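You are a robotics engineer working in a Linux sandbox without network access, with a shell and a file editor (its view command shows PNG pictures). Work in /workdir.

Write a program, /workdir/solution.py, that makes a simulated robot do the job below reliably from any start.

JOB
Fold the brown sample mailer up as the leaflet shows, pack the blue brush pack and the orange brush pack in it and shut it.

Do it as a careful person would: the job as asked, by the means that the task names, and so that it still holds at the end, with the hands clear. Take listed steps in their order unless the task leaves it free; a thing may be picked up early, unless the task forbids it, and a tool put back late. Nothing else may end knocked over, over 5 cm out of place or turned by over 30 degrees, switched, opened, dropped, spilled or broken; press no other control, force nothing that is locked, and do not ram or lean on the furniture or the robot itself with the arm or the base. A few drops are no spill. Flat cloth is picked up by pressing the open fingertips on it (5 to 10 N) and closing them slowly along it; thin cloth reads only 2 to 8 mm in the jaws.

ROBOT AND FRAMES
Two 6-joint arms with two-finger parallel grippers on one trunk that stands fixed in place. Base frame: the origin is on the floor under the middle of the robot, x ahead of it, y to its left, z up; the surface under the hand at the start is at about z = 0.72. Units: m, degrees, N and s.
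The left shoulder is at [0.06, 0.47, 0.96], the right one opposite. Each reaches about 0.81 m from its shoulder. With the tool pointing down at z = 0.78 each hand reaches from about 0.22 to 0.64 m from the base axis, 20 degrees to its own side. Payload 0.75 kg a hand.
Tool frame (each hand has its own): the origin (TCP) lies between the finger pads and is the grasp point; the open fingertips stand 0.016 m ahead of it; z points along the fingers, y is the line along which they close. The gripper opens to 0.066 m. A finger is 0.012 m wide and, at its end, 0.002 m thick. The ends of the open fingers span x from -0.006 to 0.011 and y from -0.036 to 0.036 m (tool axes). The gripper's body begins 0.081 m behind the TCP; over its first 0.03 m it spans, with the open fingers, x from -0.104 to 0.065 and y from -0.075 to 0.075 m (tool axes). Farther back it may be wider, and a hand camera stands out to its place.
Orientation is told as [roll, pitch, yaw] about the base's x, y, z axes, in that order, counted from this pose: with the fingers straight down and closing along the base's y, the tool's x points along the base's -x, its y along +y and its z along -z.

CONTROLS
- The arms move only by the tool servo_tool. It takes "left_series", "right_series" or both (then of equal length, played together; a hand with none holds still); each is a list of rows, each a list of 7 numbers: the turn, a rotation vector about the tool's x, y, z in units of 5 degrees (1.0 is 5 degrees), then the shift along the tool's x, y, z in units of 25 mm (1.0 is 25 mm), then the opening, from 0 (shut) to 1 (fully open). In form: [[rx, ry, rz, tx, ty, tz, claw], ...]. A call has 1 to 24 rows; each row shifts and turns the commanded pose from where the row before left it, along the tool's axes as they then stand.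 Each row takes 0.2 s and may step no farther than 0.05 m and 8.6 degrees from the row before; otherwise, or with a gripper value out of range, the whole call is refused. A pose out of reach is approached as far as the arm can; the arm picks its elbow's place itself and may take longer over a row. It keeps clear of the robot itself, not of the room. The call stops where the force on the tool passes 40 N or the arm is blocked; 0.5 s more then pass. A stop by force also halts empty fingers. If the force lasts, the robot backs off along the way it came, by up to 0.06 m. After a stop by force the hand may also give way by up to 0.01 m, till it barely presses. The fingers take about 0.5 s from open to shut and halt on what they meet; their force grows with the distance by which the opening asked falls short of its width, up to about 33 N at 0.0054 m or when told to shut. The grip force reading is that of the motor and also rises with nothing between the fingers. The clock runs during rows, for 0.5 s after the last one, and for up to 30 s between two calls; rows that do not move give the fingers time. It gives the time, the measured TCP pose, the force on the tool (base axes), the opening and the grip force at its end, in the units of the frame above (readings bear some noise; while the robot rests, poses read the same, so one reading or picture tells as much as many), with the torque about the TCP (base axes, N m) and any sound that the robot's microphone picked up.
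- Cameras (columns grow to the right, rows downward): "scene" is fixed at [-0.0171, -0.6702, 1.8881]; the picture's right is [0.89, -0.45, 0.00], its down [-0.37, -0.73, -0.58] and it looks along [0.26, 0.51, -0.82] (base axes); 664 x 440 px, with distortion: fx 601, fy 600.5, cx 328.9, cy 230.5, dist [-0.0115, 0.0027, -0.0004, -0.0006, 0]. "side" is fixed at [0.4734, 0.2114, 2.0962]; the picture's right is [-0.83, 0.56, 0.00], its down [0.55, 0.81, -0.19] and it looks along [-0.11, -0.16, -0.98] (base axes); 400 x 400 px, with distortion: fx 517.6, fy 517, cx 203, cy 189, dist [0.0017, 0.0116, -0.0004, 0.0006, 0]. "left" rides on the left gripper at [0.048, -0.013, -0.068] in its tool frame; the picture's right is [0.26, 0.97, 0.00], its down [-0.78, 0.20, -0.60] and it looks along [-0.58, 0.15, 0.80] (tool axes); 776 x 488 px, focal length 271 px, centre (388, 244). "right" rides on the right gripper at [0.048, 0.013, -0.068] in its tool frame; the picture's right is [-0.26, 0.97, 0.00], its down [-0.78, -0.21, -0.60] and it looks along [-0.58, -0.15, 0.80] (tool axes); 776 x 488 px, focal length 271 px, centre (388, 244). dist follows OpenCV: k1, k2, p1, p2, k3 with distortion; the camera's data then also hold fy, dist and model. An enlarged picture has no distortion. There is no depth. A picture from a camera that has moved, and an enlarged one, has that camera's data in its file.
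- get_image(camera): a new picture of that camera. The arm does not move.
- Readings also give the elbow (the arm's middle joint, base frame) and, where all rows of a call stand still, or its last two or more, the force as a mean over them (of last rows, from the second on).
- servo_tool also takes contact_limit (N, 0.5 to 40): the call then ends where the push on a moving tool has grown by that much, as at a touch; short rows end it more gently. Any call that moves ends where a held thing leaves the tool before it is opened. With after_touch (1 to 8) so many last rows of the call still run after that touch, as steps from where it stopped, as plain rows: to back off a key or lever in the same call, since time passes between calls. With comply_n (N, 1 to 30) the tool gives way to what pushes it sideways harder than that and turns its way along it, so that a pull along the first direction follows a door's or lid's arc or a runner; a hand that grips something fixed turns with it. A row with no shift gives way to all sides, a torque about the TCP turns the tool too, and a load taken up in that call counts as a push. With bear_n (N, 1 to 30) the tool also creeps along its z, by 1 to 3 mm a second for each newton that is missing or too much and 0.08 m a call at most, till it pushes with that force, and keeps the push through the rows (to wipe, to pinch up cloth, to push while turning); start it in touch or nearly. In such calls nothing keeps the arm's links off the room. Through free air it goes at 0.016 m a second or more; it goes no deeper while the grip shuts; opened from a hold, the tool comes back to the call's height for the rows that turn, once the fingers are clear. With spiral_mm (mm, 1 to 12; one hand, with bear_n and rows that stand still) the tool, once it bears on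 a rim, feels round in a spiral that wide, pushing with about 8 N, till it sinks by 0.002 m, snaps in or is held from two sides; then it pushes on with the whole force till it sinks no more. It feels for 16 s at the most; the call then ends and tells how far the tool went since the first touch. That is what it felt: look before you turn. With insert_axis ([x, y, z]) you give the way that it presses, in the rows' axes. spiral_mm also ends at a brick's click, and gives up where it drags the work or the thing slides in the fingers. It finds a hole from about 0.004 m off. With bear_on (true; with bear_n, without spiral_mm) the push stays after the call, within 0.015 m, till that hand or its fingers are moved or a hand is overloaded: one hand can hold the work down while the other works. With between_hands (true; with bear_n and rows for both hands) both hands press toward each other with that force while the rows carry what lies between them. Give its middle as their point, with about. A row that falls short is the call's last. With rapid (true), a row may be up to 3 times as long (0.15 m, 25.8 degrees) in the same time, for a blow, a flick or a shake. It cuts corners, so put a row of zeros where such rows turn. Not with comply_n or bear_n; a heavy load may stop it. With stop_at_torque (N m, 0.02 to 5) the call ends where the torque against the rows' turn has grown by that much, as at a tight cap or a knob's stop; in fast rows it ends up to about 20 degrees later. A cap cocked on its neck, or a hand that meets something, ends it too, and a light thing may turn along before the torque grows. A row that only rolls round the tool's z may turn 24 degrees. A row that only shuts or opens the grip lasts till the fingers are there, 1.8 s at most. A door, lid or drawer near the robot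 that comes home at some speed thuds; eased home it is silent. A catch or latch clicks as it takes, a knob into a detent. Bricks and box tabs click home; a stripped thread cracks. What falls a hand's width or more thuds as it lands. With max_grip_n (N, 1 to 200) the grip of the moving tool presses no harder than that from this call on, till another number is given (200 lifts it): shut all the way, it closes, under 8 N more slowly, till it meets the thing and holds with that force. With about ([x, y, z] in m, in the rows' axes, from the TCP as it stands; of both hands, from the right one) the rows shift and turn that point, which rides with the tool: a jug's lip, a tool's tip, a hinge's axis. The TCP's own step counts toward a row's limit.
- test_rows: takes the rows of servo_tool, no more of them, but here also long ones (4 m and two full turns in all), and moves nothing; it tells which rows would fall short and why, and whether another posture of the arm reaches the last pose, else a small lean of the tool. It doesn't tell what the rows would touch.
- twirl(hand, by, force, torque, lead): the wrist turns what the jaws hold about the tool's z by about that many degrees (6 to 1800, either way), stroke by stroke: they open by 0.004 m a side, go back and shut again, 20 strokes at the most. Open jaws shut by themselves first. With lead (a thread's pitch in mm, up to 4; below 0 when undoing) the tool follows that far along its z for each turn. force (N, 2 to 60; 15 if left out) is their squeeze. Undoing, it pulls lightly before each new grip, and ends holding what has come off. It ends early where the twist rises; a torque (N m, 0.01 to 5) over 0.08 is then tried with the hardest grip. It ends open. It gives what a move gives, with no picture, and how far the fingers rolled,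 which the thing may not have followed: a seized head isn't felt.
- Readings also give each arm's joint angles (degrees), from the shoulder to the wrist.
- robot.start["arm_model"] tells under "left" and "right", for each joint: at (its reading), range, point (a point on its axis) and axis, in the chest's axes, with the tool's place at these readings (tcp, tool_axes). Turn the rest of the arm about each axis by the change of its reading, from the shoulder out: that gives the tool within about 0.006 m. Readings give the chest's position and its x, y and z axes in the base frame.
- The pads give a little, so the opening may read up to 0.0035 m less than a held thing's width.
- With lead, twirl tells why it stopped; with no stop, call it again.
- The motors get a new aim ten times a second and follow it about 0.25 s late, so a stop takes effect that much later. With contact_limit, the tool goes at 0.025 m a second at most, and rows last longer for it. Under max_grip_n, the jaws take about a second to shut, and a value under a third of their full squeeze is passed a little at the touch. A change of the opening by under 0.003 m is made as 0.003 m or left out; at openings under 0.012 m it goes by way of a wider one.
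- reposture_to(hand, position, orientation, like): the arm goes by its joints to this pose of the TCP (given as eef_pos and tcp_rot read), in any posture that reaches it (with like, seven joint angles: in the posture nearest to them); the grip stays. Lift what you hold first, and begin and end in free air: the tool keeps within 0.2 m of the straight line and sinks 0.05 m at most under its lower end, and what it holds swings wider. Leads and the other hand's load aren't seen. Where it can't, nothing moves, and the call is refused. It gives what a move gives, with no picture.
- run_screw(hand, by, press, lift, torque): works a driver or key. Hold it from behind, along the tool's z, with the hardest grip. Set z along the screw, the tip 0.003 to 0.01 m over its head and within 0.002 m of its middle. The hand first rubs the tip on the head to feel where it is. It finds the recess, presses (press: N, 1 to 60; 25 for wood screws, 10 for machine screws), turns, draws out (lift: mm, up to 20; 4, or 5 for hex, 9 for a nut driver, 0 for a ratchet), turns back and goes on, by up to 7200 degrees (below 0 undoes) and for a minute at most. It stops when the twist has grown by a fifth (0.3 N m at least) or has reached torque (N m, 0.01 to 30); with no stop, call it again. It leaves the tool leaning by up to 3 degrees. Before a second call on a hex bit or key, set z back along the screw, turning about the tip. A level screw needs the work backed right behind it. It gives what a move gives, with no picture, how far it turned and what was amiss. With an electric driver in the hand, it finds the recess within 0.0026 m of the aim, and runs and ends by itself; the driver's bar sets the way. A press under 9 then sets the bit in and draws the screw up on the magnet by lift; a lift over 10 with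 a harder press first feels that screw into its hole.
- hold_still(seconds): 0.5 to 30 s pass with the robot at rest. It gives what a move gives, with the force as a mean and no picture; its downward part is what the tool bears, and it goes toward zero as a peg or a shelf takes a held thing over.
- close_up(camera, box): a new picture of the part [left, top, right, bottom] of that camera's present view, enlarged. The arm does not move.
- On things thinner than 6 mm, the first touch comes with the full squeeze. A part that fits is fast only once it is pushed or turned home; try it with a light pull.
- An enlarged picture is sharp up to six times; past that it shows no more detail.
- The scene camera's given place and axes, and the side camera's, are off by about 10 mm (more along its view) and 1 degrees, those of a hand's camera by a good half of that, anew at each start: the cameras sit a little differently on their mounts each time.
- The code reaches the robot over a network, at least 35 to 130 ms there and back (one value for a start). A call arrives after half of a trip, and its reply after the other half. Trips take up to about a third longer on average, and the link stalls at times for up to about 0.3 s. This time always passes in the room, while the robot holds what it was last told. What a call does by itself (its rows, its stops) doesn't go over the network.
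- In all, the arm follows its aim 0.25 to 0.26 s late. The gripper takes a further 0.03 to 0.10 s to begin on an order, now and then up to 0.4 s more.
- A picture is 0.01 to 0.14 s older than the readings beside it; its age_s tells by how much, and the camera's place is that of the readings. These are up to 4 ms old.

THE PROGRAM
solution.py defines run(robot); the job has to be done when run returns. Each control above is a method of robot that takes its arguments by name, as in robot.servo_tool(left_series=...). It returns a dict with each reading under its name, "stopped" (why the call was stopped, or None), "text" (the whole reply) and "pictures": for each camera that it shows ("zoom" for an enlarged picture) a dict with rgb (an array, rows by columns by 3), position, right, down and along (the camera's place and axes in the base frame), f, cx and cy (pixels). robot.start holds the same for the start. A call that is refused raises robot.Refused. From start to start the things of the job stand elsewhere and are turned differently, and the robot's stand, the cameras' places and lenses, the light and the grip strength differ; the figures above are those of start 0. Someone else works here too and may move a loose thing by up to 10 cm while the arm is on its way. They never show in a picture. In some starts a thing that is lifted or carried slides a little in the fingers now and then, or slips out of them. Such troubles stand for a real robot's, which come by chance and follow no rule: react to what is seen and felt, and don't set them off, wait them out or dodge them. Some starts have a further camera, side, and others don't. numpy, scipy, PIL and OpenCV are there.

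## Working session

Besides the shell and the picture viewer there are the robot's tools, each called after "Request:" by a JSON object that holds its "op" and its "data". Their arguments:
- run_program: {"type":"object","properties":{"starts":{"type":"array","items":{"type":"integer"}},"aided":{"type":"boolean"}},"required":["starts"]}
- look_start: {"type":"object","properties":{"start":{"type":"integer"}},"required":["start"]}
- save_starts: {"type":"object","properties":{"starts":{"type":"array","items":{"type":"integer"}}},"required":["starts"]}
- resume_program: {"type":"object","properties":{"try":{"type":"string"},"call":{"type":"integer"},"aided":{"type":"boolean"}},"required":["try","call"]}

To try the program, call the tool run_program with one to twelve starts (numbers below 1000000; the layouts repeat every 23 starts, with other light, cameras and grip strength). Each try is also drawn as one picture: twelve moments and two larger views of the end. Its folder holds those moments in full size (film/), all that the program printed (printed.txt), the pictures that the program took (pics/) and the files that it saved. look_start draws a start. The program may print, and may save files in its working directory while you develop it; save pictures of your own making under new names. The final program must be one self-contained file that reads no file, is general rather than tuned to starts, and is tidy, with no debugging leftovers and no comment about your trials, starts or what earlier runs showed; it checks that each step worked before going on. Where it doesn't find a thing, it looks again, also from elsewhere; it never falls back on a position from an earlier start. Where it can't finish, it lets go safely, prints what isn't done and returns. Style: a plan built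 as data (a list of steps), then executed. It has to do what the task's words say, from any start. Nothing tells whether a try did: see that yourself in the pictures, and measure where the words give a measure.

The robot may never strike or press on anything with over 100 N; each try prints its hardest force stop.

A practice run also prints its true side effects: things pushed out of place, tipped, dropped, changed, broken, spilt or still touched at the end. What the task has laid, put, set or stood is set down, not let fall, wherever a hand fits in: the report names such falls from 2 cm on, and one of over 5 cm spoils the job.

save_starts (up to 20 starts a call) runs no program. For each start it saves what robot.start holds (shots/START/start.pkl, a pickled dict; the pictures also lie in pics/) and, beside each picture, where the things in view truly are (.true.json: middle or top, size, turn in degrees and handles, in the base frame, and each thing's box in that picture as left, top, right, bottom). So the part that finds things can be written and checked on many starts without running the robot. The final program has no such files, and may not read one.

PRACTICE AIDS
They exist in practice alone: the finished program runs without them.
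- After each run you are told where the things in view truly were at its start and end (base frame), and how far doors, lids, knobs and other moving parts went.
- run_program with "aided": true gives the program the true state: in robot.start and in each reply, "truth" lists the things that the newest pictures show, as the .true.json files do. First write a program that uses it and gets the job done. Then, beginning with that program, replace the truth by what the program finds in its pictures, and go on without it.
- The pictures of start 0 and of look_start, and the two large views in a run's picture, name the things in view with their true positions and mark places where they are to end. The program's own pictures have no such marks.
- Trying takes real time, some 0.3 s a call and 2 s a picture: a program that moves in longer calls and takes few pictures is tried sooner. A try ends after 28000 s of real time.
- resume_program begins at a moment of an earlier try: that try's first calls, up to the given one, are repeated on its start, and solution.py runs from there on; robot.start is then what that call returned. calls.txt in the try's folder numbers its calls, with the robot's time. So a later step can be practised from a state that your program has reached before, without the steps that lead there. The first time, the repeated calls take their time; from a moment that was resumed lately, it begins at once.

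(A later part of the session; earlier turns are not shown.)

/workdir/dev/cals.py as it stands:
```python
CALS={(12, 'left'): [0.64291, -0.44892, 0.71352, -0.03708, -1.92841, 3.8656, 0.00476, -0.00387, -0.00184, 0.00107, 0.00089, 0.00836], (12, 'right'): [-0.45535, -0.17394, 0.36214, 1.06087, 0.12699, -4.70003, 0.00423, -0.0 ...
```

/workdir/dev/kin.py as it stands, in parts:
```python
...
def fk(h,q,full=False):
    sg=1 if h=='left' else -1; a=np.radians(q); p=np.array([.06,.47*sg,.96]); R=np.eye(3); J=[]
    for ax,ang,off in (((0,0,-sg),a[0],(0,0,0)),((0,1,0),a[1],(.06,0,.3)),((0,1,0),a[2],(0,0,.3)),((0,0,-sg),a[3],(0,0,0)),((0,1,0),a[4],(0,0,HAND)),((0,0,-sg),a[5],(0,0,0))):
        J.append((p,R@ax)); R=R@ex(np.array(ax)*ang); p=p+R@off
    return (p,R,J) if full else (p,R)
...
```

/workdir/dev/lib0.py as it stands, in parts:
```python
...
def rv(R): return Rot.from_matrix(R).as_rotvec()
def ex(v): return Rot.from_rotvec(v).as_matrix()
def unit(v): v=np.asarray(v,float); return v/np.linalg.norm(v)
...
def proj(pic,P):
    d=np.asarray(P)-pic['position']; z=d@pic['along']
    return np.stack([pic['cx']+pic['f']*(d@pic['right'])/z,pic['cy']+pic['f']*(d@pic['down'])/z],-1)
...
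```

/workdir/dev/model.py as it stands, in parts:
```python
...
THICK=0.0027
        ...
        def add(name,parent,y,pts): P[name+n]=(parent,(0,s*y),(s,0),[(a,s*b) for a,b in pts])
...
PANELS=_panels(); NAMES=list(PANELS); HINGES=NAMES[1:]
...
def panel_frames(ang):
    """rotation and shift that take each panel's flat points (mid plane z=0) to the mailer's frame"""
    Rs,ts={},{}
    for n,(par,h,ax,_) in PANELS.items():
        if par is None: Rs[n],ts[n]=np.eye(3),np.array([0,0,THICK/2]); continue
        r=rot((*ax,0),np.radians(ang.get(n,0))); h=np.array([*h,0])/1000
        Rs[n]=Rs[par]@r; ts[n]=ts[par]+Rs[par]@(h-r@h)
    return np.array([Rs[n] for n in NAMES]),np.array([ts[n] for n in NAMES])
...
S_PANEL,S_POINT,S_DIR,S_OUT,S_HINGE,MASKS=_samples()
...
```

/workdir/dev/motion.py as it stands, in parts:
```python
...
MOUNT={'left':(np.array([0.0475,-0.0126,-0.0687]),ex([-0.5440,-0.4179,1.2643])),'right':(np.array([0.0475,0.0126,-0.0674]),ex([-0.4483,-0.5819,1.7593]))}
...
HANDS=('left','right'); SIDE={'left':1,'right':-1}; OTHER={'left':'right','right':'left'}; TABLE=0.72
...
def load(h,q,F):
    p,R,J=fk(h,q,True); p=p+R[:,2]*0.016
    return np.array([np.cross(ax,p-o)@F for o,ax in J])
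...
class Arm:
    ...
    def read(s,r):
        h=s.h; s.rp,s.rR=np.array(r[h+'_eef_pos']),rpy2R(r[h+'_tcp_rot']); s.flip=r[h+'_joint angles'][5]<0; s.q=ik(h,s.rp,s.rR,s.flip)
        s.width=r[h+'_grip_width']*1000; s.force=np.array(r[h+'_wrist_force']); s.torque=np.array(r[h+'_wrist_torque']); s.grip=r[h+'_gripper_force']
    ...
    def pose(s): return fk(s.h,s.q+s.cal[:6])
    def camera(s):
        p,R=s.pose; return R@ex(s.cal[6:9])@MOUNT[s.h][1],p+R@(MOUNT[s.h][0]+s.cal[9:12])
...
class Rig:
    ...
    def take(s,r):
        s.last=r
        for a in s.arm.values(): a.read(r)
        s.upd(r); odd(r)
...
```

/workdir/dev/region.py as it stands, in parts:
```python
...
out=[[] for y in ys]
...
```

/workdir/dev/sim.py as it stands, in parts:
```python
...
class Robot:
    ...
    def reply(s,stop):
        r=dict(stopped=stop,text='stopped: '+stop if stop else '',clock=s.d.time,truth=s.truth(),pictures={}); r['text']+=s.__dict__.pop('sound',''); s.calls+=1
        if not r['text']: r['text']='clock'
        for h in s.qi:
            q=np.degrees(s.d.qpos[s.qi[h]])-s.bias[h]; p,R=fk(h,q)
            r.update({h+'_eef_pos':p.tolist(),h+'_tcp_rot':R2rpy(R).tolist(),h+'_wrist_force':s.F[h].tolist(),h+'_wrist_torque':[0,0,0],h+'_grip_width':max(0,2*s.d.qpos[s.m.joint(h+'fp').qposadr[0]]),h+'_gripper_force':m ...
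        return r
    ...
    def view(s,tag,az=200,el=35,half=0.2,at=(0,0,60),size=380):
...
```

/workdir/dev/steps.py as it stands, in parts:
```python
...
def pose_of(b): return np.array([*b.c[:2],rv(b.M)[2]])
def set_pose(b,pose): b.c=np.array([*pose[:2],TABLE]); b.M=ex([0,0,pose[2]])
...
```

View /workdir/pics/m.png

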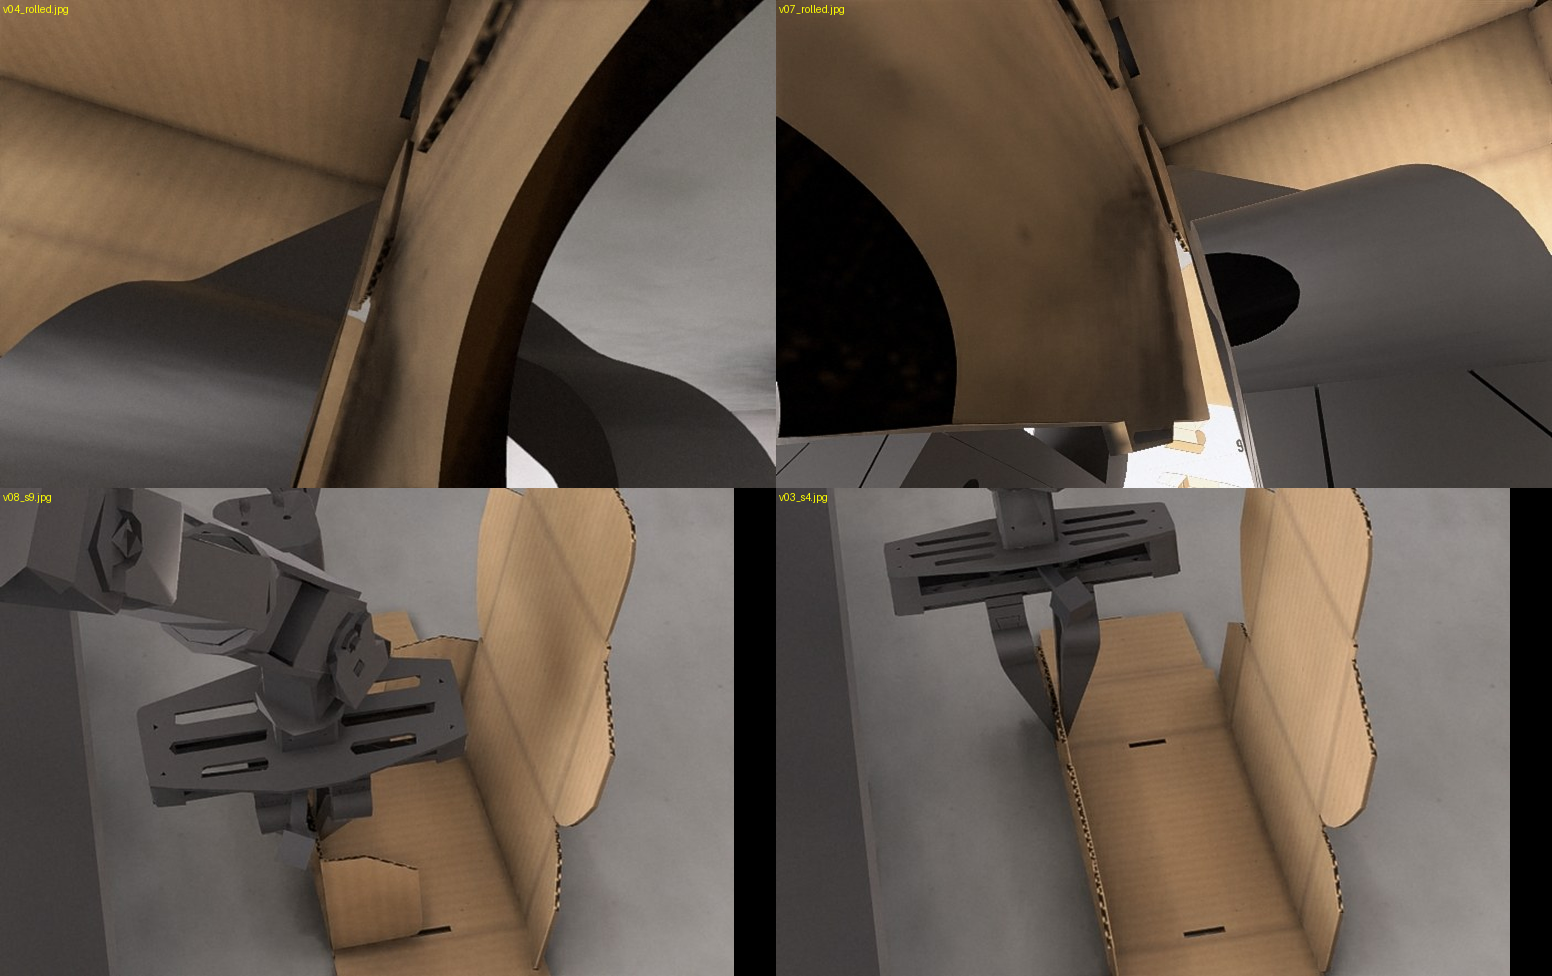

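```bash
cd /workdir/dev; cat > t7.py <<'E'
for f in ('lib0','kin','model'): exec(open(f'/workdir/dev/{f}.py').read())
for s in range(20):
    st=pickle.load(open(f'../shots/{s}/start.pkl','rb')); out=[]
    T={t['name']:t for t in json.load(open(f'../shots/{s}/pics/000_scene.true.json'))['things']}
    m=LAY=json.load(open('lay.json'))[s]['m']
    for cam in ('scene','left','right'):
        pic=st['pictures'][cam]; g=np.log(cv2.GaussianBlur(pic['rgb'].astype(np.float32),(0,0),1)+4); H,W=g.shape[:2]
        def col(P):
            u=proj(pic,P); ok=(u>0).all(1)&(u<[W-1,H-1]).all(1); u=u[ok].astype(int); c=g[u[:,1],u[:,0]]; return c
        G=np.stack(np.meshgrid(np.arange(0.2,0.6,0.004),np.arange(-0.1,0.5,0.004),[0.72]),-1).reshape(-1,3); c=col(G)
        if len(c)<500: out.append(' '*44); continue
        a=c[:,0]-c[:,2]; h,e=np.histogram(a,np.arange(-0.4,1.2,0.03)); 
        lo=e[:-1][e[:-1]<0.33][h[e[:-1]<0.33].argmax()]; hi=e[:-1][e[:-1]>lo+0.35][h[e[:-1]>lo+0.35].argmax()]
        t=c[abs(a-lo)<0.06]; b=c[abs(a-hi)<0.08]
        out.append('%s tab %.2f %.2f L%3.0f | br %.2f %.2f L%3.0f n%4d'%(cam[0],np.median(t[:,0]-t[:,2]),np.median(t[:,0]-t[:,1]),np.exp(np.percentile(t[:,1],75)),np.median(b[:,0]-b[:,2]),np.median(b[:,0]-b[:,1]),np.exp(np.median(b[:,1])),len(b)))
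    print(s,*out,sep='  ')
E
python3 t7.py 2>&1 | grep -v -i warn; ls ../runs/010_start5 | head; python3 - <<'E'
import pickle
L,_=pickle.load(open('/workdir/runs/010_start5/log.pkl','rb')); print(len(L),L[0].keys())
E
```

```text
0  s tab 0.01 -0.00 L 93 | br 0.47 0.19 L 85 n6479  l tab 0.10 0.06 L121 | br 0.56 0.25 L122 n5931  r tab 0.02 0.01 L134 | br 0.46 0.20 L119 n1027
1  s tab 0.09 0.03 L114 | br 0.54 0.22 L109 n2905  l tab 0.07 0.02 L154 | br 0.51 0.19 L144 n3392  r tab 0.07 0.02 L136 | br 0.52 0.21 L125 n4016
2  s tab 0.11 0.06 L124 | br 0.56 0.26 L114 n6386  l tab 0.10 0.06 L139 | br 0.55 0.25 L124 n5536  r tab 0.08 0.06 L118 | br 0.55 0.25 L102 n3119
3  s tab 0.15 0.10 L129 | br 0.60 0.28 L111 n4781  l tab 0.07 0.05 L137 | br 0.52 0.24 L117 n5352  r tab -0.04 -0.02 L133 | br 0.41 0.17 L122 n2004
4  s tab 0.23 0.12 L139 | br 0.67 0.30 L131 n5213  l tab 0.05 0.01 L133 | br 0.49 0.19 L125 n5475  r tab 0.08 0.03 L119 | br 0.53 0.22 L113 n4264
5  s tab 0.02 0.04 L118 | br 0.49 0.24 L108 n6256  l tab 0.22 0.13 L118 | br 0.68 0.33 L108 n3735  r tab 0.06 0.04 L120 | br 0.52 0.23 L111 n3288
6  s tab 0.04 0.05 L103 | br 0.50 0.23 L 98 n4337  l tab -0.03 -0.00 L119 | br 0.44 0.19 L112 n4977  r tab 0.07 0.05 L118 | br 0.53 0.24 L109 n3621
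7  s tab 0.07 0.04 L110 | br 0.53 0.24 L 96 n6237  l tab 0.13 0.09 L141 | br 0.58 0.28 L122 n3952  r tab 0.12 0.07 L127 | br 0.58 0.27 L114 n2042
8  s tab -0.02 0.02 L 81 | br 0.45 0.21 L 88 n3719  l tab -0.06 -0.02 L124 | br 0.39 0.17 L116 n4043  r tab -0.03 -0.01 L120 | br 0.43 0.19 L118 n2980
9  s tab 0.14 0.09 L 82 | br 0.60 0.28 L 76 n5733  l tab 0.04 0.05 L110 | br 0.50 0.25 L 96 n4268                                              
10  s tab 0.04 0.02 L119 | br 0.51 0.22 L107 n6368  l tab 0.07 0.04 L117 | br 0.54 0.24 L107 n6714  r tab 0.11 0.08 L 74 | br 0.59 0.27 L 67 n2646
11  s tab 0.09 0.04 L128 | br 0.55 0.24 L112 n7074  l tab 0.06 0.02 L137 | br 0.52 0.21 L123 n2705  r tab 0.06 0.04 L 98 | br 0.52 0.22 L 98 n2484
12  s tab 0.06 0.03 L125 | br 0.51 0.22 L118 n6118  l tab 0.06 0.03 L118 | br 0.52 0.22 L113 n6748  r tab 0.08 0.06 L 46 | br 0.53 0.23 L 85 n2542
13  s tab 0.07 0.03 L 84 | br 0.52 0.22 L 81 n5103  l tab 0.11 0.07 L114 | br 0.57 0.26 L105 n6229  r tab 0.19 0.12 L 92 | br 0.64 0.30 L 84 n2715
14  s tab 0.19 0.11 L126 | br 0.64 0.30 L119 n5569  l tab 0.19 0.10 L139 | br 0.63 0.27 L134 n5737                                              
15  s tab 0.12 0.06 L102 | br 0.57 0.25 L101 n4458  l tab 0.15 0.06 L136 | br 0.59 0.25 L123 n5741  r tab 0.09 0.04 L131 | br 0.55 0.23 L121 n3693
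16  s tab 0.10 0.05 L119 | br 0.55 0.25 L104 n6701  l tab 0.06 0.05 L125 | br 0.52 0.24 L119 n6709  r tab 0.13 0.06 L 99 | br 0.59 0.26 L 84 n4311
17  s tab 0.15 0.07 L124 | br 0.60 0.27 L115 n5393  l tab 0.19 0.10 L127 | br 0.63 0.27 L123 n5520  r tab 0.18 0.09 L104 | br 0.64 0.29 L 97 n4604
18  s tab 0.14 0.08 L100 | br 0.59 0.26 L 96 n4467  l tab 0.17 0.09 L147 | br 0.62 0.27 L136 n2725  r tab 0.15 0.08 L118 | br 0.61 0.27 L108 n2621
19  s tab 0.03 0.02 L104 | br 0.48 0.21 L 97 n2926  l tab 0.08 0.02 L122 | br 0.53 0.21 L120 n6319  r tab 0.06 0.03 L128 | br 0.52 0.22 L116 n2063
calls.txt
film
film.png
pics
printed.txt
solution.pyTraceback (most recent call last):
  File "<stdin>", line 2, in <module>
FileNotFoundError: [Errno 2] No such file or directory: '/workdir/runs/010_start5/log.pkl'
```

```bash
cd /workdir/dev; cat > see.py <<'E'
from scipy.optimize import least_squares
from scipy.spatial import ConvexHull
def block(xs,ys,zs): return np.array([(x,y,z) for x in xs for y in ys for z in zs],float)
def finger_parts(width):
    """convex parts of both fingers (mm, tool frame)"""
    tip=np.vstack([block((-1,9),(0,2),(16,)),block((-9,16),(0,10.6),(-4,)),block((-24,30),(4,26),(-40,))])
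    root=np.vstack([block((-24,32),(2,26),(-36,)),block((-30,36),(2,36),(-48,-72))])
    return [(P+[0,width/2,0])*[1,s,1] for P in (tip,root) for s in (1,-1)]
def arm_parts(a):
    """convex parts of an arm (m, base frame)"""
    p,R,J=fk(a.h,a.q+a.cal[:6],True); y=-13*SIDE[a.h]
    hand=finger_parts(a.width)+[block((-32,32),(-80,80),(-104,-68)),block((-108,0),(-30,30),(-150,-78)),block((20,72),(y-22,y+22),(-110,-64)),block((-45,45),(-48,48),(-240,-100))]
    cube=block(*[(-0.05,0.05)]*3)
    return [p+P@R.T/1000 for P in hand]+[np.vstack([J[i][0]+cube,J[k][0]+cube]) for i,k in ((1,2),(2,4))]
class View:
    """a picture, the place it was taken from, and its distance map to the outline of the brown board"""
    def __init__(s,pic,R,p):
        s.f,s.centre,s.R,s.p=pic['f'],np.array([pic['cx'],pic['cy']]),R,p; s.rgb=pic['rgb']; s.size=np.array(s.rgb.shape[1::-1])
        s.log=np.log(cv2.GaussianBlur(s.rgb.astype(np.float32),(0,0),0.8)+5); s.blind=np.zeros(s.rgb.shape[:2],np.uint8)
    def pixels(s,P,pose=None):
        R,p=pose or (s.R,s.p); d=(P-p)@R
        return s.centre+s.f*d[...,:2]/np.maximum(d[...,2:],1e-3)
    def fill(s,mask,P,grow=0):
        """paint a convex body"""
        if ((P-s.p)@s.R[:,2]<0.006).any():
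            P=(P[:,None,None]+(P[None]-P[:,None])[:,:,None]*np.linspace(0,0.5,12)[:,None]).reshape(-1,3); P=P[(P-s.p)@s.R[:,2]>0.006]
        if len(P)>2:
            hull=cv2.convexHull(np.round(s.pixels(P)*16).astype(np.int32)); cv2.fillConvexPoly(mask,hull,1,shift=4)
            if grow: cv2.polylines(mask,[hull],True,1,2*grow,shift=4)
    def at(s,image,uv,outside=0):
        return map_coordinates(image,[uv[...,1],uv[...,0]],order=1,cval=outside,output=np.float32)
    def free(s,P):
        uv=s.pixels(P); return (s.at(s.blind,uv,1)==0)&((P-s.p)@s.R[:,2]>0.02)&(uv>4).all(-1)&(uv<s.size-5).all(-1)
    def cast(s):
        """the colour cast, taken from the board on the table"""
        P=block(np.arange(0.2,0.62,0.004),np.arange(-0.15,0.5,0.004),[TABLE]); uv=s.pixels(P[s.free(P)]).astype(int); c=s.log[uv[:,1],uv[:,0]]
        c=c[:,:1]-c[:,1:]; c=c[(c[:,1]>0.33)&(c[:,1]<0.8)]
        if len(c)<200: return None
        counts,bins=np.histogram(c[:,1],np.arange(0.33,0.8,0.02))
        return np.median(c[abs(c[:,1]-bins[counts.argmax()])<0.06],axis=0)-[0.19,0.45]
    def sort_colours(s,cast):
        green,s.warm=np.moveaxis(s.log[...,:1]-s.log[...,1:]-cast.astype(np.float32),-1,0)
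        fits=np.minimum.reduce([s.warm-0.22,1.05-s.warm,0.16-abs(green-0.42*s.warm),s.log[...,0]-3.0])
        s.brown=cv2.morphologyEx((fits>0).astype(np.uint8),cv2.MORPH_OPEN,np.ones((3,3)))
        s.distance=distance_map(np.where(cv2.dilate(s.brown,np.ones((3,3)))>0,fits,-0.2))
def distance_map(level):
    """signed distance (px) from the border of the region where level is positive"""
    inside=cv2.morphologyEx((cv2.resize(level,None,fx=2,fy=2)>0).astype(np.uint8),cv2.MORPH_CLOSE,np.ones((5,5)))
    d=cv2.distanceTransform(1-inside,cv2.DIST_L2,5)-cv2.distanceTransform(inside,cv2.DIST_L2,5)
    return cv2.resize((d-0.5*np.sign(d))/2,None,fx=0.5,fy=0.5,interpolation=cv2.INTER_AREA).clip(-300,300)
def locate(view,mask,shapes,height,centre,reach,yaws,cell=0.004):
    """where flat shapes (mm) match a mask best: x, y, yaw, the share that matches and the share in view"""
    half=int(max(np.abs(P).max() for P in shapes)*1.3/1000/cell)+5; n=half+int(reach/cell); u=np.arange(-n,n+1)*cell
    G=block(centre[0]+u,centre[1]+u,[height]).reshape(len(u),len(u),3); seen=view.free(G).astype(np.float32); vote=(view.at(mask,view.pixels(G))*2-1)*seen; best=(-np.inf,)
    for yaw in yaws:
        shape=np.zeros((2*half+1,)*2,np.uint8)
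        for P in shapes: cv2.fillPoly(shape,[np.round((placed(P/1000,(0,0,yaw))[:,::-1]/cell+half)*16).astype(np.int32)],1,shift=4)
        template=(2.*shape-cv2.dilate(shape,np.ones((7,7)))).astype(np.float32); score=cv2.matchTemplate(vote,template,cv2.TM_CCORR)
        i,k=np.unravel_index(score.argmax(),score.shape)
        if score[i,k]>best[0]: best=score[i,k],np.array([*G[i+half,k+half,:2],yaw]),(seen[i:i+2*half+1,k:k+2*half+1]*abs(template)).sum(),abs(template).sum()
    return best[1],best[0]/max(best[2],1),best[2]/best[3]
def placed(P,pose): return P@ex([0,0,pose[2]])[:2,:2].T+pose[:2]
def turned(pose): return ex([0,0,pose[2]]),np.array([*pose[:2],TABLE])
OUTLINES=[np.array(PANELS[n][3],float) for n in NAMES]
def board_points(pose,angles,panels,P):
    """flat points of panels, in the base frame"""
    Rs,ts=panel_frames(angles); M,c=turned(pose)
    return (np.einsum('nij,nj->ni',Rs[panels],P)+ts[panels])@M.T+c
SOLIDS=[np.array([(*p,z) for p in o[ConvexHull(o).vertices] for z in (-1.35,1.35)])/1000 for o in OUTLINES]
def silhouette(view,pose,angles):
    mask=np.zeros_like(view.blind); Rs,ts=panel_frames(angles); M,c=turned(pose)
    for P,R,t in zip(SOLIDS,Rs,ts): view.fill(mask,(P@R.T+t)@M.T+c)
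    return mask
def rim(view,pose,angles):
    """the edge points (panel, flat point) that this view shows against something else than the mailer"""
    where=lambda P:board_points(pose,angles,S_PANEL,P); lift=np.array([0,0,THICK/2]); W=where(S_POINT); uv=view.pixels(W)
    along=view.pixels(where(S_POINT+S_DIR*0.001))-uv; normal=along[:,::-1]*[1,-1]/(np.linalg.norm(along,axis=1)[:,None]+1e-9)
    side=lambda P:np.sign(((view.pixels(where(P))-uv)*normal).sum(1))[:,None]
    normal=normal*side(S_POINT+S_OUT*0.001); P=S_POINT+lift*side(S_POINT+lift); uv=view.pixels(where(P)); mask=silhouette(view,pose,angles)
    keep=view.free(W)&(view.at(mask,uv+2.5*normal)<0.3)&(view.at(mask,uv+6*normal)<0.3)
    return S_PANEL[keep],P[keep]
def fit_camera(view,pose):
    """move a view's camera till the flat blank's outline fits; gives the fit's weight matrix, or None"""
    found,match,share=locate(view,view.brown,OUTLINES,TABLE,pose[:2],0.08,pose[2]+np.radians(np.arange(-12,13,2)))
    if match<0.6 or share<0.15: return None
    (M,c),(M1,c1)=turned(pose),turned(found); view.R,view.p=M@M1.T@view.R,c+M@M1.T@(view.p-c1)
    for scale in (6,2,0.7):
        P=board_points(pose,{},*rim(view,pose,{})); pivot=P.mean(0) if len(P) else c
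        moved=lambda x:(ex(x[:3])@view.R,pivot+ex(x[:3])@(view.p-pivot)+x[3:])
        fit=least_squares(lambda x:np.r_[view.at(view.distance,view.pixels(P,moved(x-1)),50),(x[:3]-1)/0.05,(x[3:]-1)/0.02],np.ones(6),loss='cauchy',f_scale=scale,x_scale=[.01]*3+[.002]*3,diff_step=1e-4,max_nfev=25)
        view.R,view.p=moved(fit.x-1)
    good=abs(fit.fun[:-6])<1.5; view.dbg=(good.sum(),len(good),np.median(abs(fit.fun[:-6])))
    if good.sum()<60 or good.mean()<0.65: return None
    T=np.eye(6); T[3:,:3]=-np.cross(np.eye(3),view.p-pivot).T*-1
    spread=T@np.linalg.inv(fit.jac.T@fit.jac)@T.T+np.diag([0.001]*3+[0.0003]*3)**2
    return np.linalg.cholesky(np.linalg.inv(spread)).T
E
cat > t8.py <<'E'
for f in ('lib0','kin','model','motion','see'): exec(open(f'/workdir/dev/{f}.py').read())
import glob,time
ims=[]
for h,f,w in (('left','../runs/041_start5/v05_s1_left',0),('left','../runs/041_start5/v02_s0_left',66),('right','../runs/041_start5/v03_s0_right',66),('right','../runs/041_start5/v06_s1_right',0)):
    d=pickle.load(open(f+'.pkl','rb')); pic=dict(d['pic'],rgb=np.asarray(Image.open(f+'.png')))
    A={k:Arm(k) for k in HANDS}
    for k,a in A.items(): a.q=d['q'][k]; a.cal=d['cal'][k]; a.width=d['w'][k]
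    v=View(pic,*A[h].camera()); t=time.time()
    for P in arm_parts(A[h])[:4]+arm_parts(A[OTHER[h]]): v.fill(v.blind,P)
    c=v.cast(); v.sort_colours(c if c is not None else np.array([.13,.22])); m=d['T']['']; pose=np.array([*m['centre'][:2],np.radians(m['yaw']+90)]); print(c,time.time()-t)
    im=v.rgb.copy(); im[cv2.morphologyEx(v.blind,cv2.MORPH_GRADIENT,np.ones((2,2)))>0]=(255,0,0); im[abs(v.distance)<0.6]=(0,0,255)
    for u in v.pixels(board_points(pose,{},*rim(v,pose,{}))): cv2.circle(im,tuple(u.round().astype(int)),1,(0,255,0),-1)
    ims.append(im)
Image.fromarray(np.vstack([np.hstack(ims[:2]),np.hstack(ims[2:])])).save('../pics/m.png')
E
python3 t8.py
```

```text
[0.1356 0.2258] 0.08684349060058594
None 0.03778862953186035
[0.0383 0.0711] 0.041373252868652344
[0.0359 0.0651] 0.040213584899902344
```

View /workdir/pics/m.png

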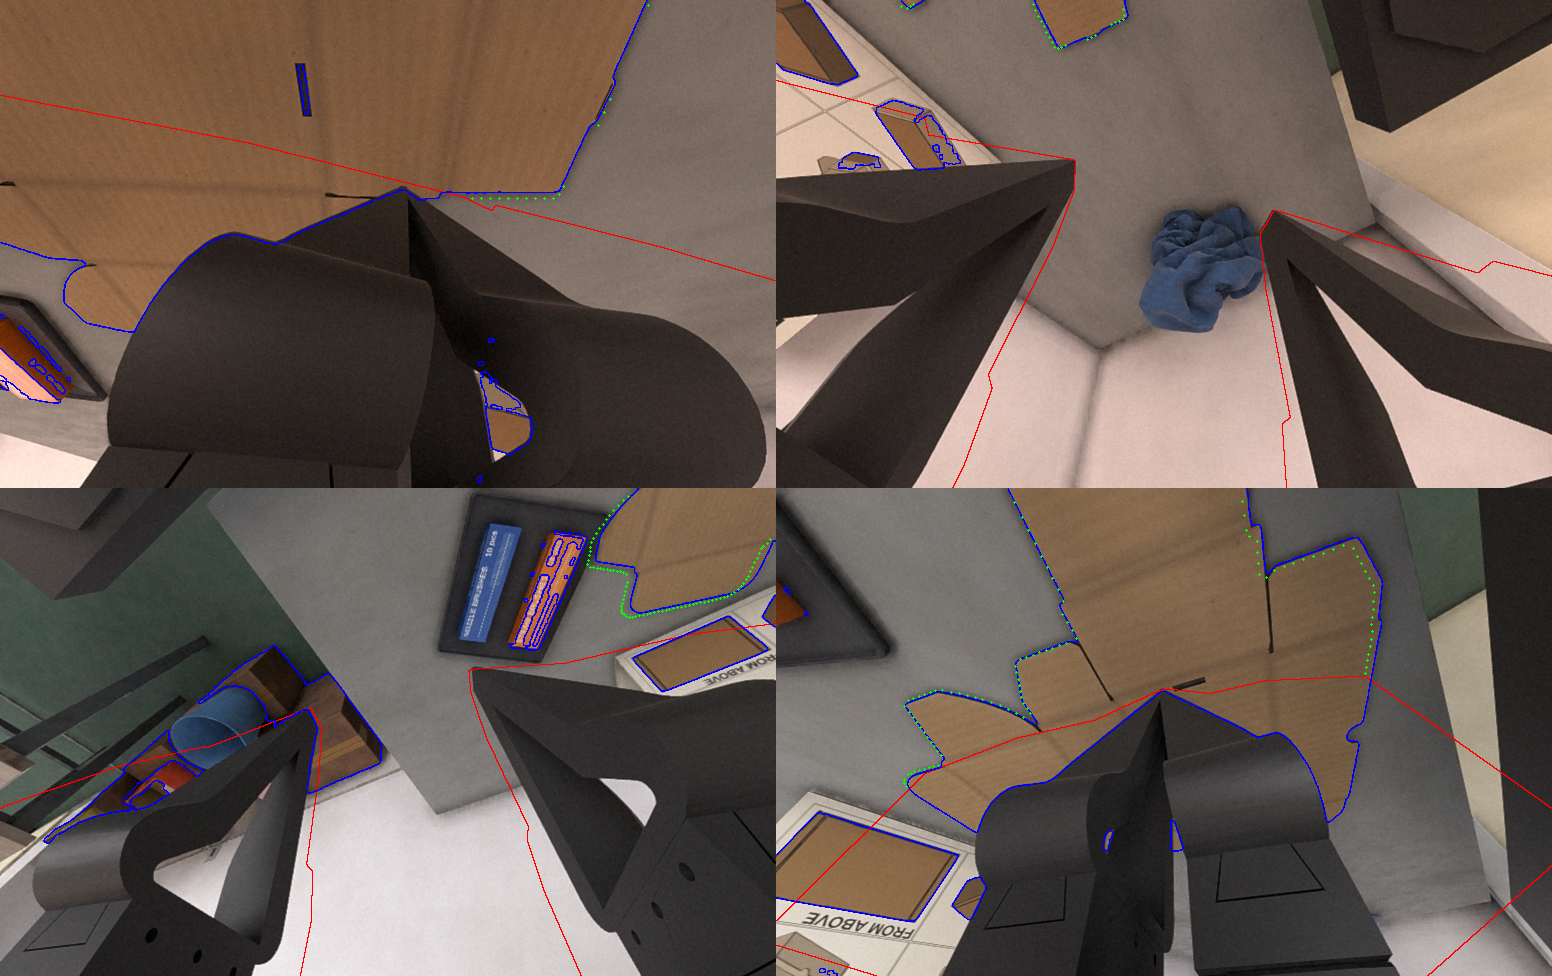

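```bash
cd /workdir/dev; cat > t9.py <<'E'
for f in ('lib0','kin','model','motion','see','cals'): exec(open(f'/workdir/dev/{f}.py').read())
obs=[('left',66,-1,(299,160),(100,172)),('left',66,1,(498,211),(654,310)),('left',0,-1,(403,187),(275,242)),('left',0,1,(403,187),(580,303)),('right',66,1,(472,180),(650,197)),('right',66,-1,(308,221),(160,312)),('right',0,-1,(387,203),(273,294)),('right',0,1,(387,203),(486,248))]
A=[];B=[]
for h,w,s,u0,u1 in obs:
    x=np.array(CALS[5,h]); R=ex(x[6:9])@MOUNT[h][1]; p=(MOUNT[h][0]+x[9:12])*1000
    r=[R@[(u[0]-388)/271.1,(u[1]-244)/271.1,1] for u in (u0,u1)]; n=unit(np.cross(*r))
    A.append([n[0],n[1]*s]); B.append([n@p-n[2]*z-n[1]*s*w/2 for z in (16,-4,-30)])
A=np.array(A);B=np.array(B); X=np.linalg.lstsq(A,B,rcond=None)[0]; print(X.T,(A@X-B).round(1).T)
E
python3 t9.py
```

```text
[[ 9.226  -0.7653]
 [12.8112  9.2306]
 [17.4718 22.2253]] [[-0.  -0.2 -0.2 -0.2  0.8 -0.   0.6 -0. ]
 [-0.2 -1.6  0.1  0.1  1.7 -0.2  0.5  0. ]
 [-0.4 -3.3  0.5  0.4  2.9 -0.5  0.3  0.1]]
```

```bash
cd /workdir/dev; python3 - <<'E'
s=open('see.py').read()
s=s.replace("""tip=np.vstack([block((-1,9),(0,2),(16,)),block((-9,16),(0,10.6),(-4,)),block((-24,30),(4,26),(-40,))])
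    root=np.vstack([block((-24,32),(2,26),(-36,)),block((-30,36),(2,36),(-48,-72))])""","""tip=np.vstack([block((-1,10),(0,2),(16,)),block((-9,14),(0,10.6),(-4,)),block((-24,21),(2,27),(-40,))])
    root=np.vstack([block((-24,24),(2,26),(-34,)),block((-26,26),(2,33),(-46,-72))])""")
s=s.replace("T[3:,:3]=-np.cross(np.eye(3),view.p-pivot).T*-1","T[3:,:3]=np.cross(np.eye(3),view.p-pivot).T")
s+='''
def snap(b,h):
    """a picture from a hand's camera"""
    a=b.arm[h]; reply=b.r.get_image(camera=h); b.take(reply); view=View(reply['pictures'][h],*a.camera()); view.q=a.q.copy()
    for P in arm_parts(a)[:4]: view.fill(view.blind,P,4 if a.shots else 14)
    for P in arm_parts(b.arm[OTHER[h]]): view.fill(view.blind,P,4)
    if a.cast is None: a.cast=view.cast()
    view.sort_colours(np.array([0.05,0.1]) if a.cast is None else a.cast); b.keep(view,h)
    return view
FINGER_EDGES=np.array([np.add(p,np.subtract(q,p)*u)+[0,33,0] for p,q in (((9.6,0.8,14),(13.5,11,-8)),((8,0,16),(0,0,16)),((-1.8,0,14),(-10.6,0,-8))) for u in np.linspace(0,1,5)])/1000
def solve_arms(b,fingers=()):
    """the joint and camera offsets of both arms, and the blank's places, that explain all shots"""
    def misfit(x):
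        cals,places=dict(zip(HANDS,x[:24].reshape(2,12))),x[24:].reshape(-1,3); out=[((places-b.places)/[0.03,0.03,0.05]).ravel()]
        for h,cal in cals.items():
            R0,p0=ex(cal[6:9])@MOUNT[h][1],MOUNT[h][0]+cal[9:]; out.append(cal/np.repeat([1,3,0.008,0.007],3))
            for i,q,Rc,pc,weight in b.arm[h].shots:
                p,R=fk(h,q+cal[:6]); M,c=turned(places[i]); out.append(weight@np.r_[rv(M.T@R@R0@Rc.T),(p+R@p0-c)@M-pc])
            if h in fingers: view,distance=fingers[h]; out.append(view.at(distance,view.pixels(np.vstack([FINGER_EDGES,FINGER_EDGES*[1,-1,1]]),(R0,p0)))/2)
        return np.concatenate(out)
    scale=np.r_[np.tile(np.repeat([1,1,0.01,0.003],3),2),np.tile([0.003,0.003,0.01],len(b.places))]; x0=np.r_[b.arm['left'].cal,b.arm['right'].cal,np.ravel(b.places)]
    x=x0+scale*(least_squares(lambda u:misfit(x0+scale*(u-1)),np.ones(len(x0)),loss='soft_l1',f_scale=1.5,diff_step=1e-3,max_nfev=20).x-1)
    for h,cal in zip(HANDS,x[:24].reshape(2,12)): a=b.arm[h]; a.cal=cal; a.goal=fk(h,a.qg+cal[:6])
    b.places=list(x[24:].reshape(-1,3)); set_pose(b,b.places[-1])
def add_shot(b,h,view):
    weight=fit_camera(view,pose_of(b)); a=b.arm[h]; print('   shot',h,getattr(view,'dbg',None),weight is not None)
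    if weight is not None:
        T=np.kron(np.eye(2),b.M); a.shots.append((len(b.places)-1,view.q,b.M.T@view.R,(view.p-b.c)@b.M,weight@T)); solve_arms(b)
    return weight is not None
def finger_map(views):
    """distance map to the outline of the open fingers: what stays dark in all pictures"""
    light=np.max([v.log[...,1]-np.percentile(v.log[:150,:,1],60) for v in views],axis=0)
    return views[0],distance_map((-0.3-light).astype(np.float32))
'''
open('see.py','w').write(s)
E
python3 t8.py >/dev/null; python3 -c "
from PIL import Image; Image.open('../pics/m.png').resize((1164,732)).save('../pics/m.png')"
```

```text
(no output)
```

View /workdir/pics/m.png

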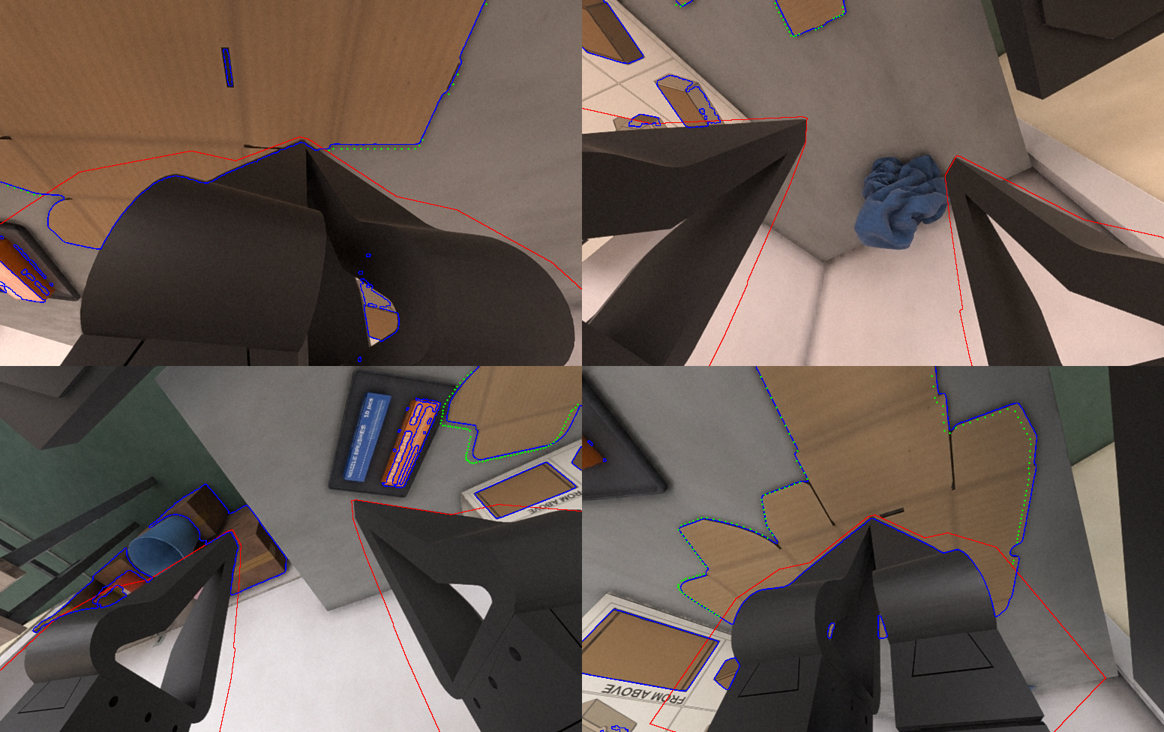

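Request:
{"op": "save_starts", "data": {"starts": [20,21,22]}}

```text
shots/20: start.pkl, pics/000_scene.true.json, pics/000_right.true.json, pics/000_left.true.json, pics/000_side.true.json
shots/21: start.pkl, pics/000_scene.true.json, pics/000_right.true.json, pics/000_left.true.json, pics/000_side.true.json
shots/22: start.pkl, pics/000_scene.true.json, pics/000_right.true.json, pics/000_left.true.json, pics/000_side.true.json
```

```bash
cd /workdir/dev; cat lay3.py | cut -c1-250; cat top.py | cut -c1-250; python3 -c "
import json
for i,l in enumerate(json.load(open('lay.json'))): print(i,{k:(v if k!='m' else [round(v[0],3),round(v[1],3),round(v[2]*57.3)]) for k,v in l.items()})"
```

```text
for f in ('lib0','model'): exec(open(f'/workdir/dev/{f}.py').read())
import glob
TP=np.load('/workdir/dev/true_poses.npy')
pts=S_POINT[S_HINGE<0][:,:2]
floor=np.array(PANELS['floor'][3])/1000
def put(P,x,y,a): return P@np.array([[np.cos(a),np.sin(a)],[-np.sin(a),np.cos(a)]])+[x,y]
LAY=[]
for s in range(20):
    seen={}
    for f in sorted(glob.glob(f'/workdir/shots/{s}/pics/*.true.json')):
        for t in json.load(open(f))['things']: seen[t['name']]=t
    tr=seen.get('black sample tray')
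    if tr is None:
        tr=dict(centre=(np.array(seen['blue brush pack']['centre'])+seen['orange brush pack']['centre'])/2,yaw=seen['blue brush pack']['yaw']-90,size=[.17,.19])
    LAY.append(dict(m=TP[s].tolist(),tray=[*tr['centre'][:2],tr['yaw']],packs=[[*seen[n+' brush pack']['centre'][:2],seen[n+' brush pack']['yaw']] for n in ('blue','orange')]))
    P0=put(pts,*TP[s]); lo,hi=P0[:,0].min(),P0[:,0].max(); out=[]
    for a in np.radians([10,0,-10,-20,-30,-40]):
        best=(9,0,0)
        for x in np.arange(0.28,0.48,0.005):
            P=put(pts,x,0,a)
            if P[:,0].min()<0.18 or P[:,0].max()>hi+0.002 or put(floor,x,0,a)[:,0].min()<lo: continue
            for y in np.arange(0.35,-0.05,-0.005):
                q=put(P+[0,y]-tr['centre'][:2],0,0,-np.radians(tr['yaw']))
                if np.linalg.norm(np.maximum(abs(q)-np.array(tr['size'][:2])/2,0),axis=1).min()<0.015: break
                best=min(best,(np.hypot(x-.06,y+.47),x,y))
        out.append('%.2f(%.2f %.2f)'%best)
    print('%2d lo %.2f hi %.2f'%(s,lo,hi),*out)
json.dump(LAY,open('/workdir/dev/lay.json','w'),default=float)
import sys
for f in ('lib0',): exec(open(f'/workdir/dev/{f}.py').read())
ims=[]
for n in map(int,sys.argv[1:]):
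    st=pickle.load(open(f'/workdir/shots/{n}/start.pkl','rb')); pic=st['pictures']['scene']; s=0.003
    X,Y=np.meshgrid(np.arange(0.95,0.1,-s),np.arange(0.75,-0.45,-s),indexing='ij')
    uv=proj(pic,np.stack([X,Y,0*X+.72],-1)).astype(np.float32); im=cv2.remap(pic['rgb'],uv[...,0],uv[...,1],cv2.INTER_LINEAR)
    for x in np.arange(.2,.9,.1): im[int((.95-x)/s),::6]=(0,255,0)
    cv2.putText(im,str(n),(3,14),0,0.5,(255,0,0),1); ims.append(im)
Image.fromarray(np.vstack([np.hstack(ims[i:i+3]) for i in range(0,len(ims),3)])).save('/workdir/pics/m.png')
0 {'m': [0.334, 0.086, 28], 'tray': [0.393, -0.306, -32.0], 'packs': [[0.359, -0.284, 58.0], [0.427, -0.327, 58.0]]}
1 {'m': [0.41, 0.248, -13], 'tray': [0.505, -0.104, -76.0], 'packs': [[0.495, -0.065, 14.0], [0.515, -0.143, 14.0]]}
2 {'m': [0.348, 0.292, -22], 'tray': [0.425, -0.1045, -100.0], 'packs': [[0.432, -0.065, -10.0], [0.418, -0.144, -10.0]]}
3 {'m': [0.324, 0.267, 0], 'tray': [0.387, -0.138, 150.0], 'packs': [[0.422, -0.158, -120.0], [0.352, -0.118, -120.0]]}
4 {'m': [0.432, 0.188, 22], 'tray': [0.5635, -0.263, 33.0], 'packs': [[0.53, -0.285, 123.0], [0.597, -0.241, 123.0]]}
5 {'m': [0.321, 0.132, -17], 'tray': [0.441, -0.158, 54.0], 'packs': [[0.418, -0.19, 144.0], [0.465, -0.126, 144.0]]}
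6 {'m': [0.352, 0.166, -36], 'tray': [0.376, -0.20850000000000002, -161.0], 'packs': [[0.414, -0.196, -71.0], [0.338, -0.221, -71.0]]}
7 {'m': [0.344, 0.21, -11], 'tray': [0.437, -0.223, -28.0], 'packs': [[0.402, -0.204, 62.0], [0.473, -0.242, 62.0]]}
8 {'m': [0.464, 0.268, 17], 'tray': [0.52, -0.064, -182.0], 'packs': [[0.56, -0.065, -92.0], [0.48, -0.063, -92.0]]}
9 {'m': [0.397, 0.228, -4], 'tray': [0.507, -0.12, -221.0], 'packs': [[0.537, -0.146, -131.0], [0.477, -0.094, -131.0]]}
10 {'m': [0.342, 0.155, 8], 'tray': [0.42100000000000004, -0.265, -11.0], 'packs': [[0.382, -0.258, 79.0], [0.46, -0.272, 79.0]]}
11 {'m': [0.322, 0.207, -13], 'tray': [0.4, -0.145, 81.0], 'packs': [[0.394, -0.184, 171.0], [0.406, -0.105, 171.0]]}
12 {'m': [0.359, 0.101, 31], 'tray': [0.435, -0.242, -160.0], 'packs': [[0.473, -0.228, -70.0], [0.398, -0.256, -70.0]]}
13 {'m': [0.382, 0.165, 26], 'tray': [0.454, -0.236, -33.0], 'packs': [[0.421, -0.214, 57.0], [0.488, -0.257, 57.0]]}
14 {'m': [0.408, 0.193, 1], 'tray': [0.565, -0.184, -257.0], 'packs': [[0.574, -0.223, -167.0], [0.556, -0.145, -167.0]]}
15 {'m': [0.373, 0.281, -4], 'tray': [0.488, -0.126, 68.0], 'packs': [[0.473, -0.163, 158.0], [0.503, -0.089, 158.0]]}
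16 {'m': [0.339, 0.137, 16], 'tray': [0.405, -0.25, 143.0], 'packs': [[0.437, -0.273, -127.0], [0.373, -0.226, -127.0]]}
17 {'m': [0.442, 0.205, 18], 'tray': [0.5685, -0.16599999999999998, 30.0], 'packs': [[0.534, -0.186, 120.0], [0.603, -0.146, 120.0]]}
18 {'m': [0.364, 0.235, 1], 'tray': [0.45099999999999996, -0.201, 33.0], 'packs': [[0.418, -0.223, 123.0], [0.484, -0.179, 123.0]]}
19 {'m': [0.406, 0.164, 4], 'tray': [0.4835, -0.23, -268.0], 'packs': [[0.485, -0.27, -178.0], [0.482, -0.19, -178.0]]}
```

```bash
cd /workdir/dev; python3 - <<'E'
import json,glob,numpy as np
L=json.load(open('lay.json'))[:20]
for s in (20,21,22):
    seen={}
    for f in sorted(glob.glob(f'/workdir/shots/{s}/pics/*.true.json')):
        for t in json.load(open(f))['things']: seen[t['name']]=t
    m=seen['brown sample mailer']; pk=[seen[n+' brush pack'] for n in('blue','orange')]
    L.append(dict(m=[*m['centre'][:2],np.radians(m['yaw']+90)],tray=[*np.mean([p['centre'][:2] for p in pk],0),pk[0]['yaw']-90],packs=[[*p['centre'][:2],p['yaw']] for p in pk])); print(L[-1])
json.dump(L,open('lay.json','w'),default=float)
E
python3 top.py 20 21 22 5 8 12 4 10 17
```

```text
{'m': [0.354, 0.311, np.float64(-0.3490658503988659)], 'tray': [np.float64(0.5255000000000001), np.float64(-0.0745), -33.0], 'packs': [[0.492, -0.053, 57.0], [0.559, -0.096, 57.0]]}
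{'m': [0.308, 0.159, np.float64(0.24434609527920614)], 'tray': [np.float64(0.4305), np.float64(-0.1845), -140.0], 'packs': [[0.461, -0.159, -50.0], [0.4, -0.21, -50.0]]}
{'m': [0.376, 0.265, np.float64(-0.08726646259971647)], 'tray': [np.float64(0.43), np.float64(-0.078), -102.0], 'packs': [[0.438, -0.039, -12.0], [0.422, -0.117, -12.0]]}
```

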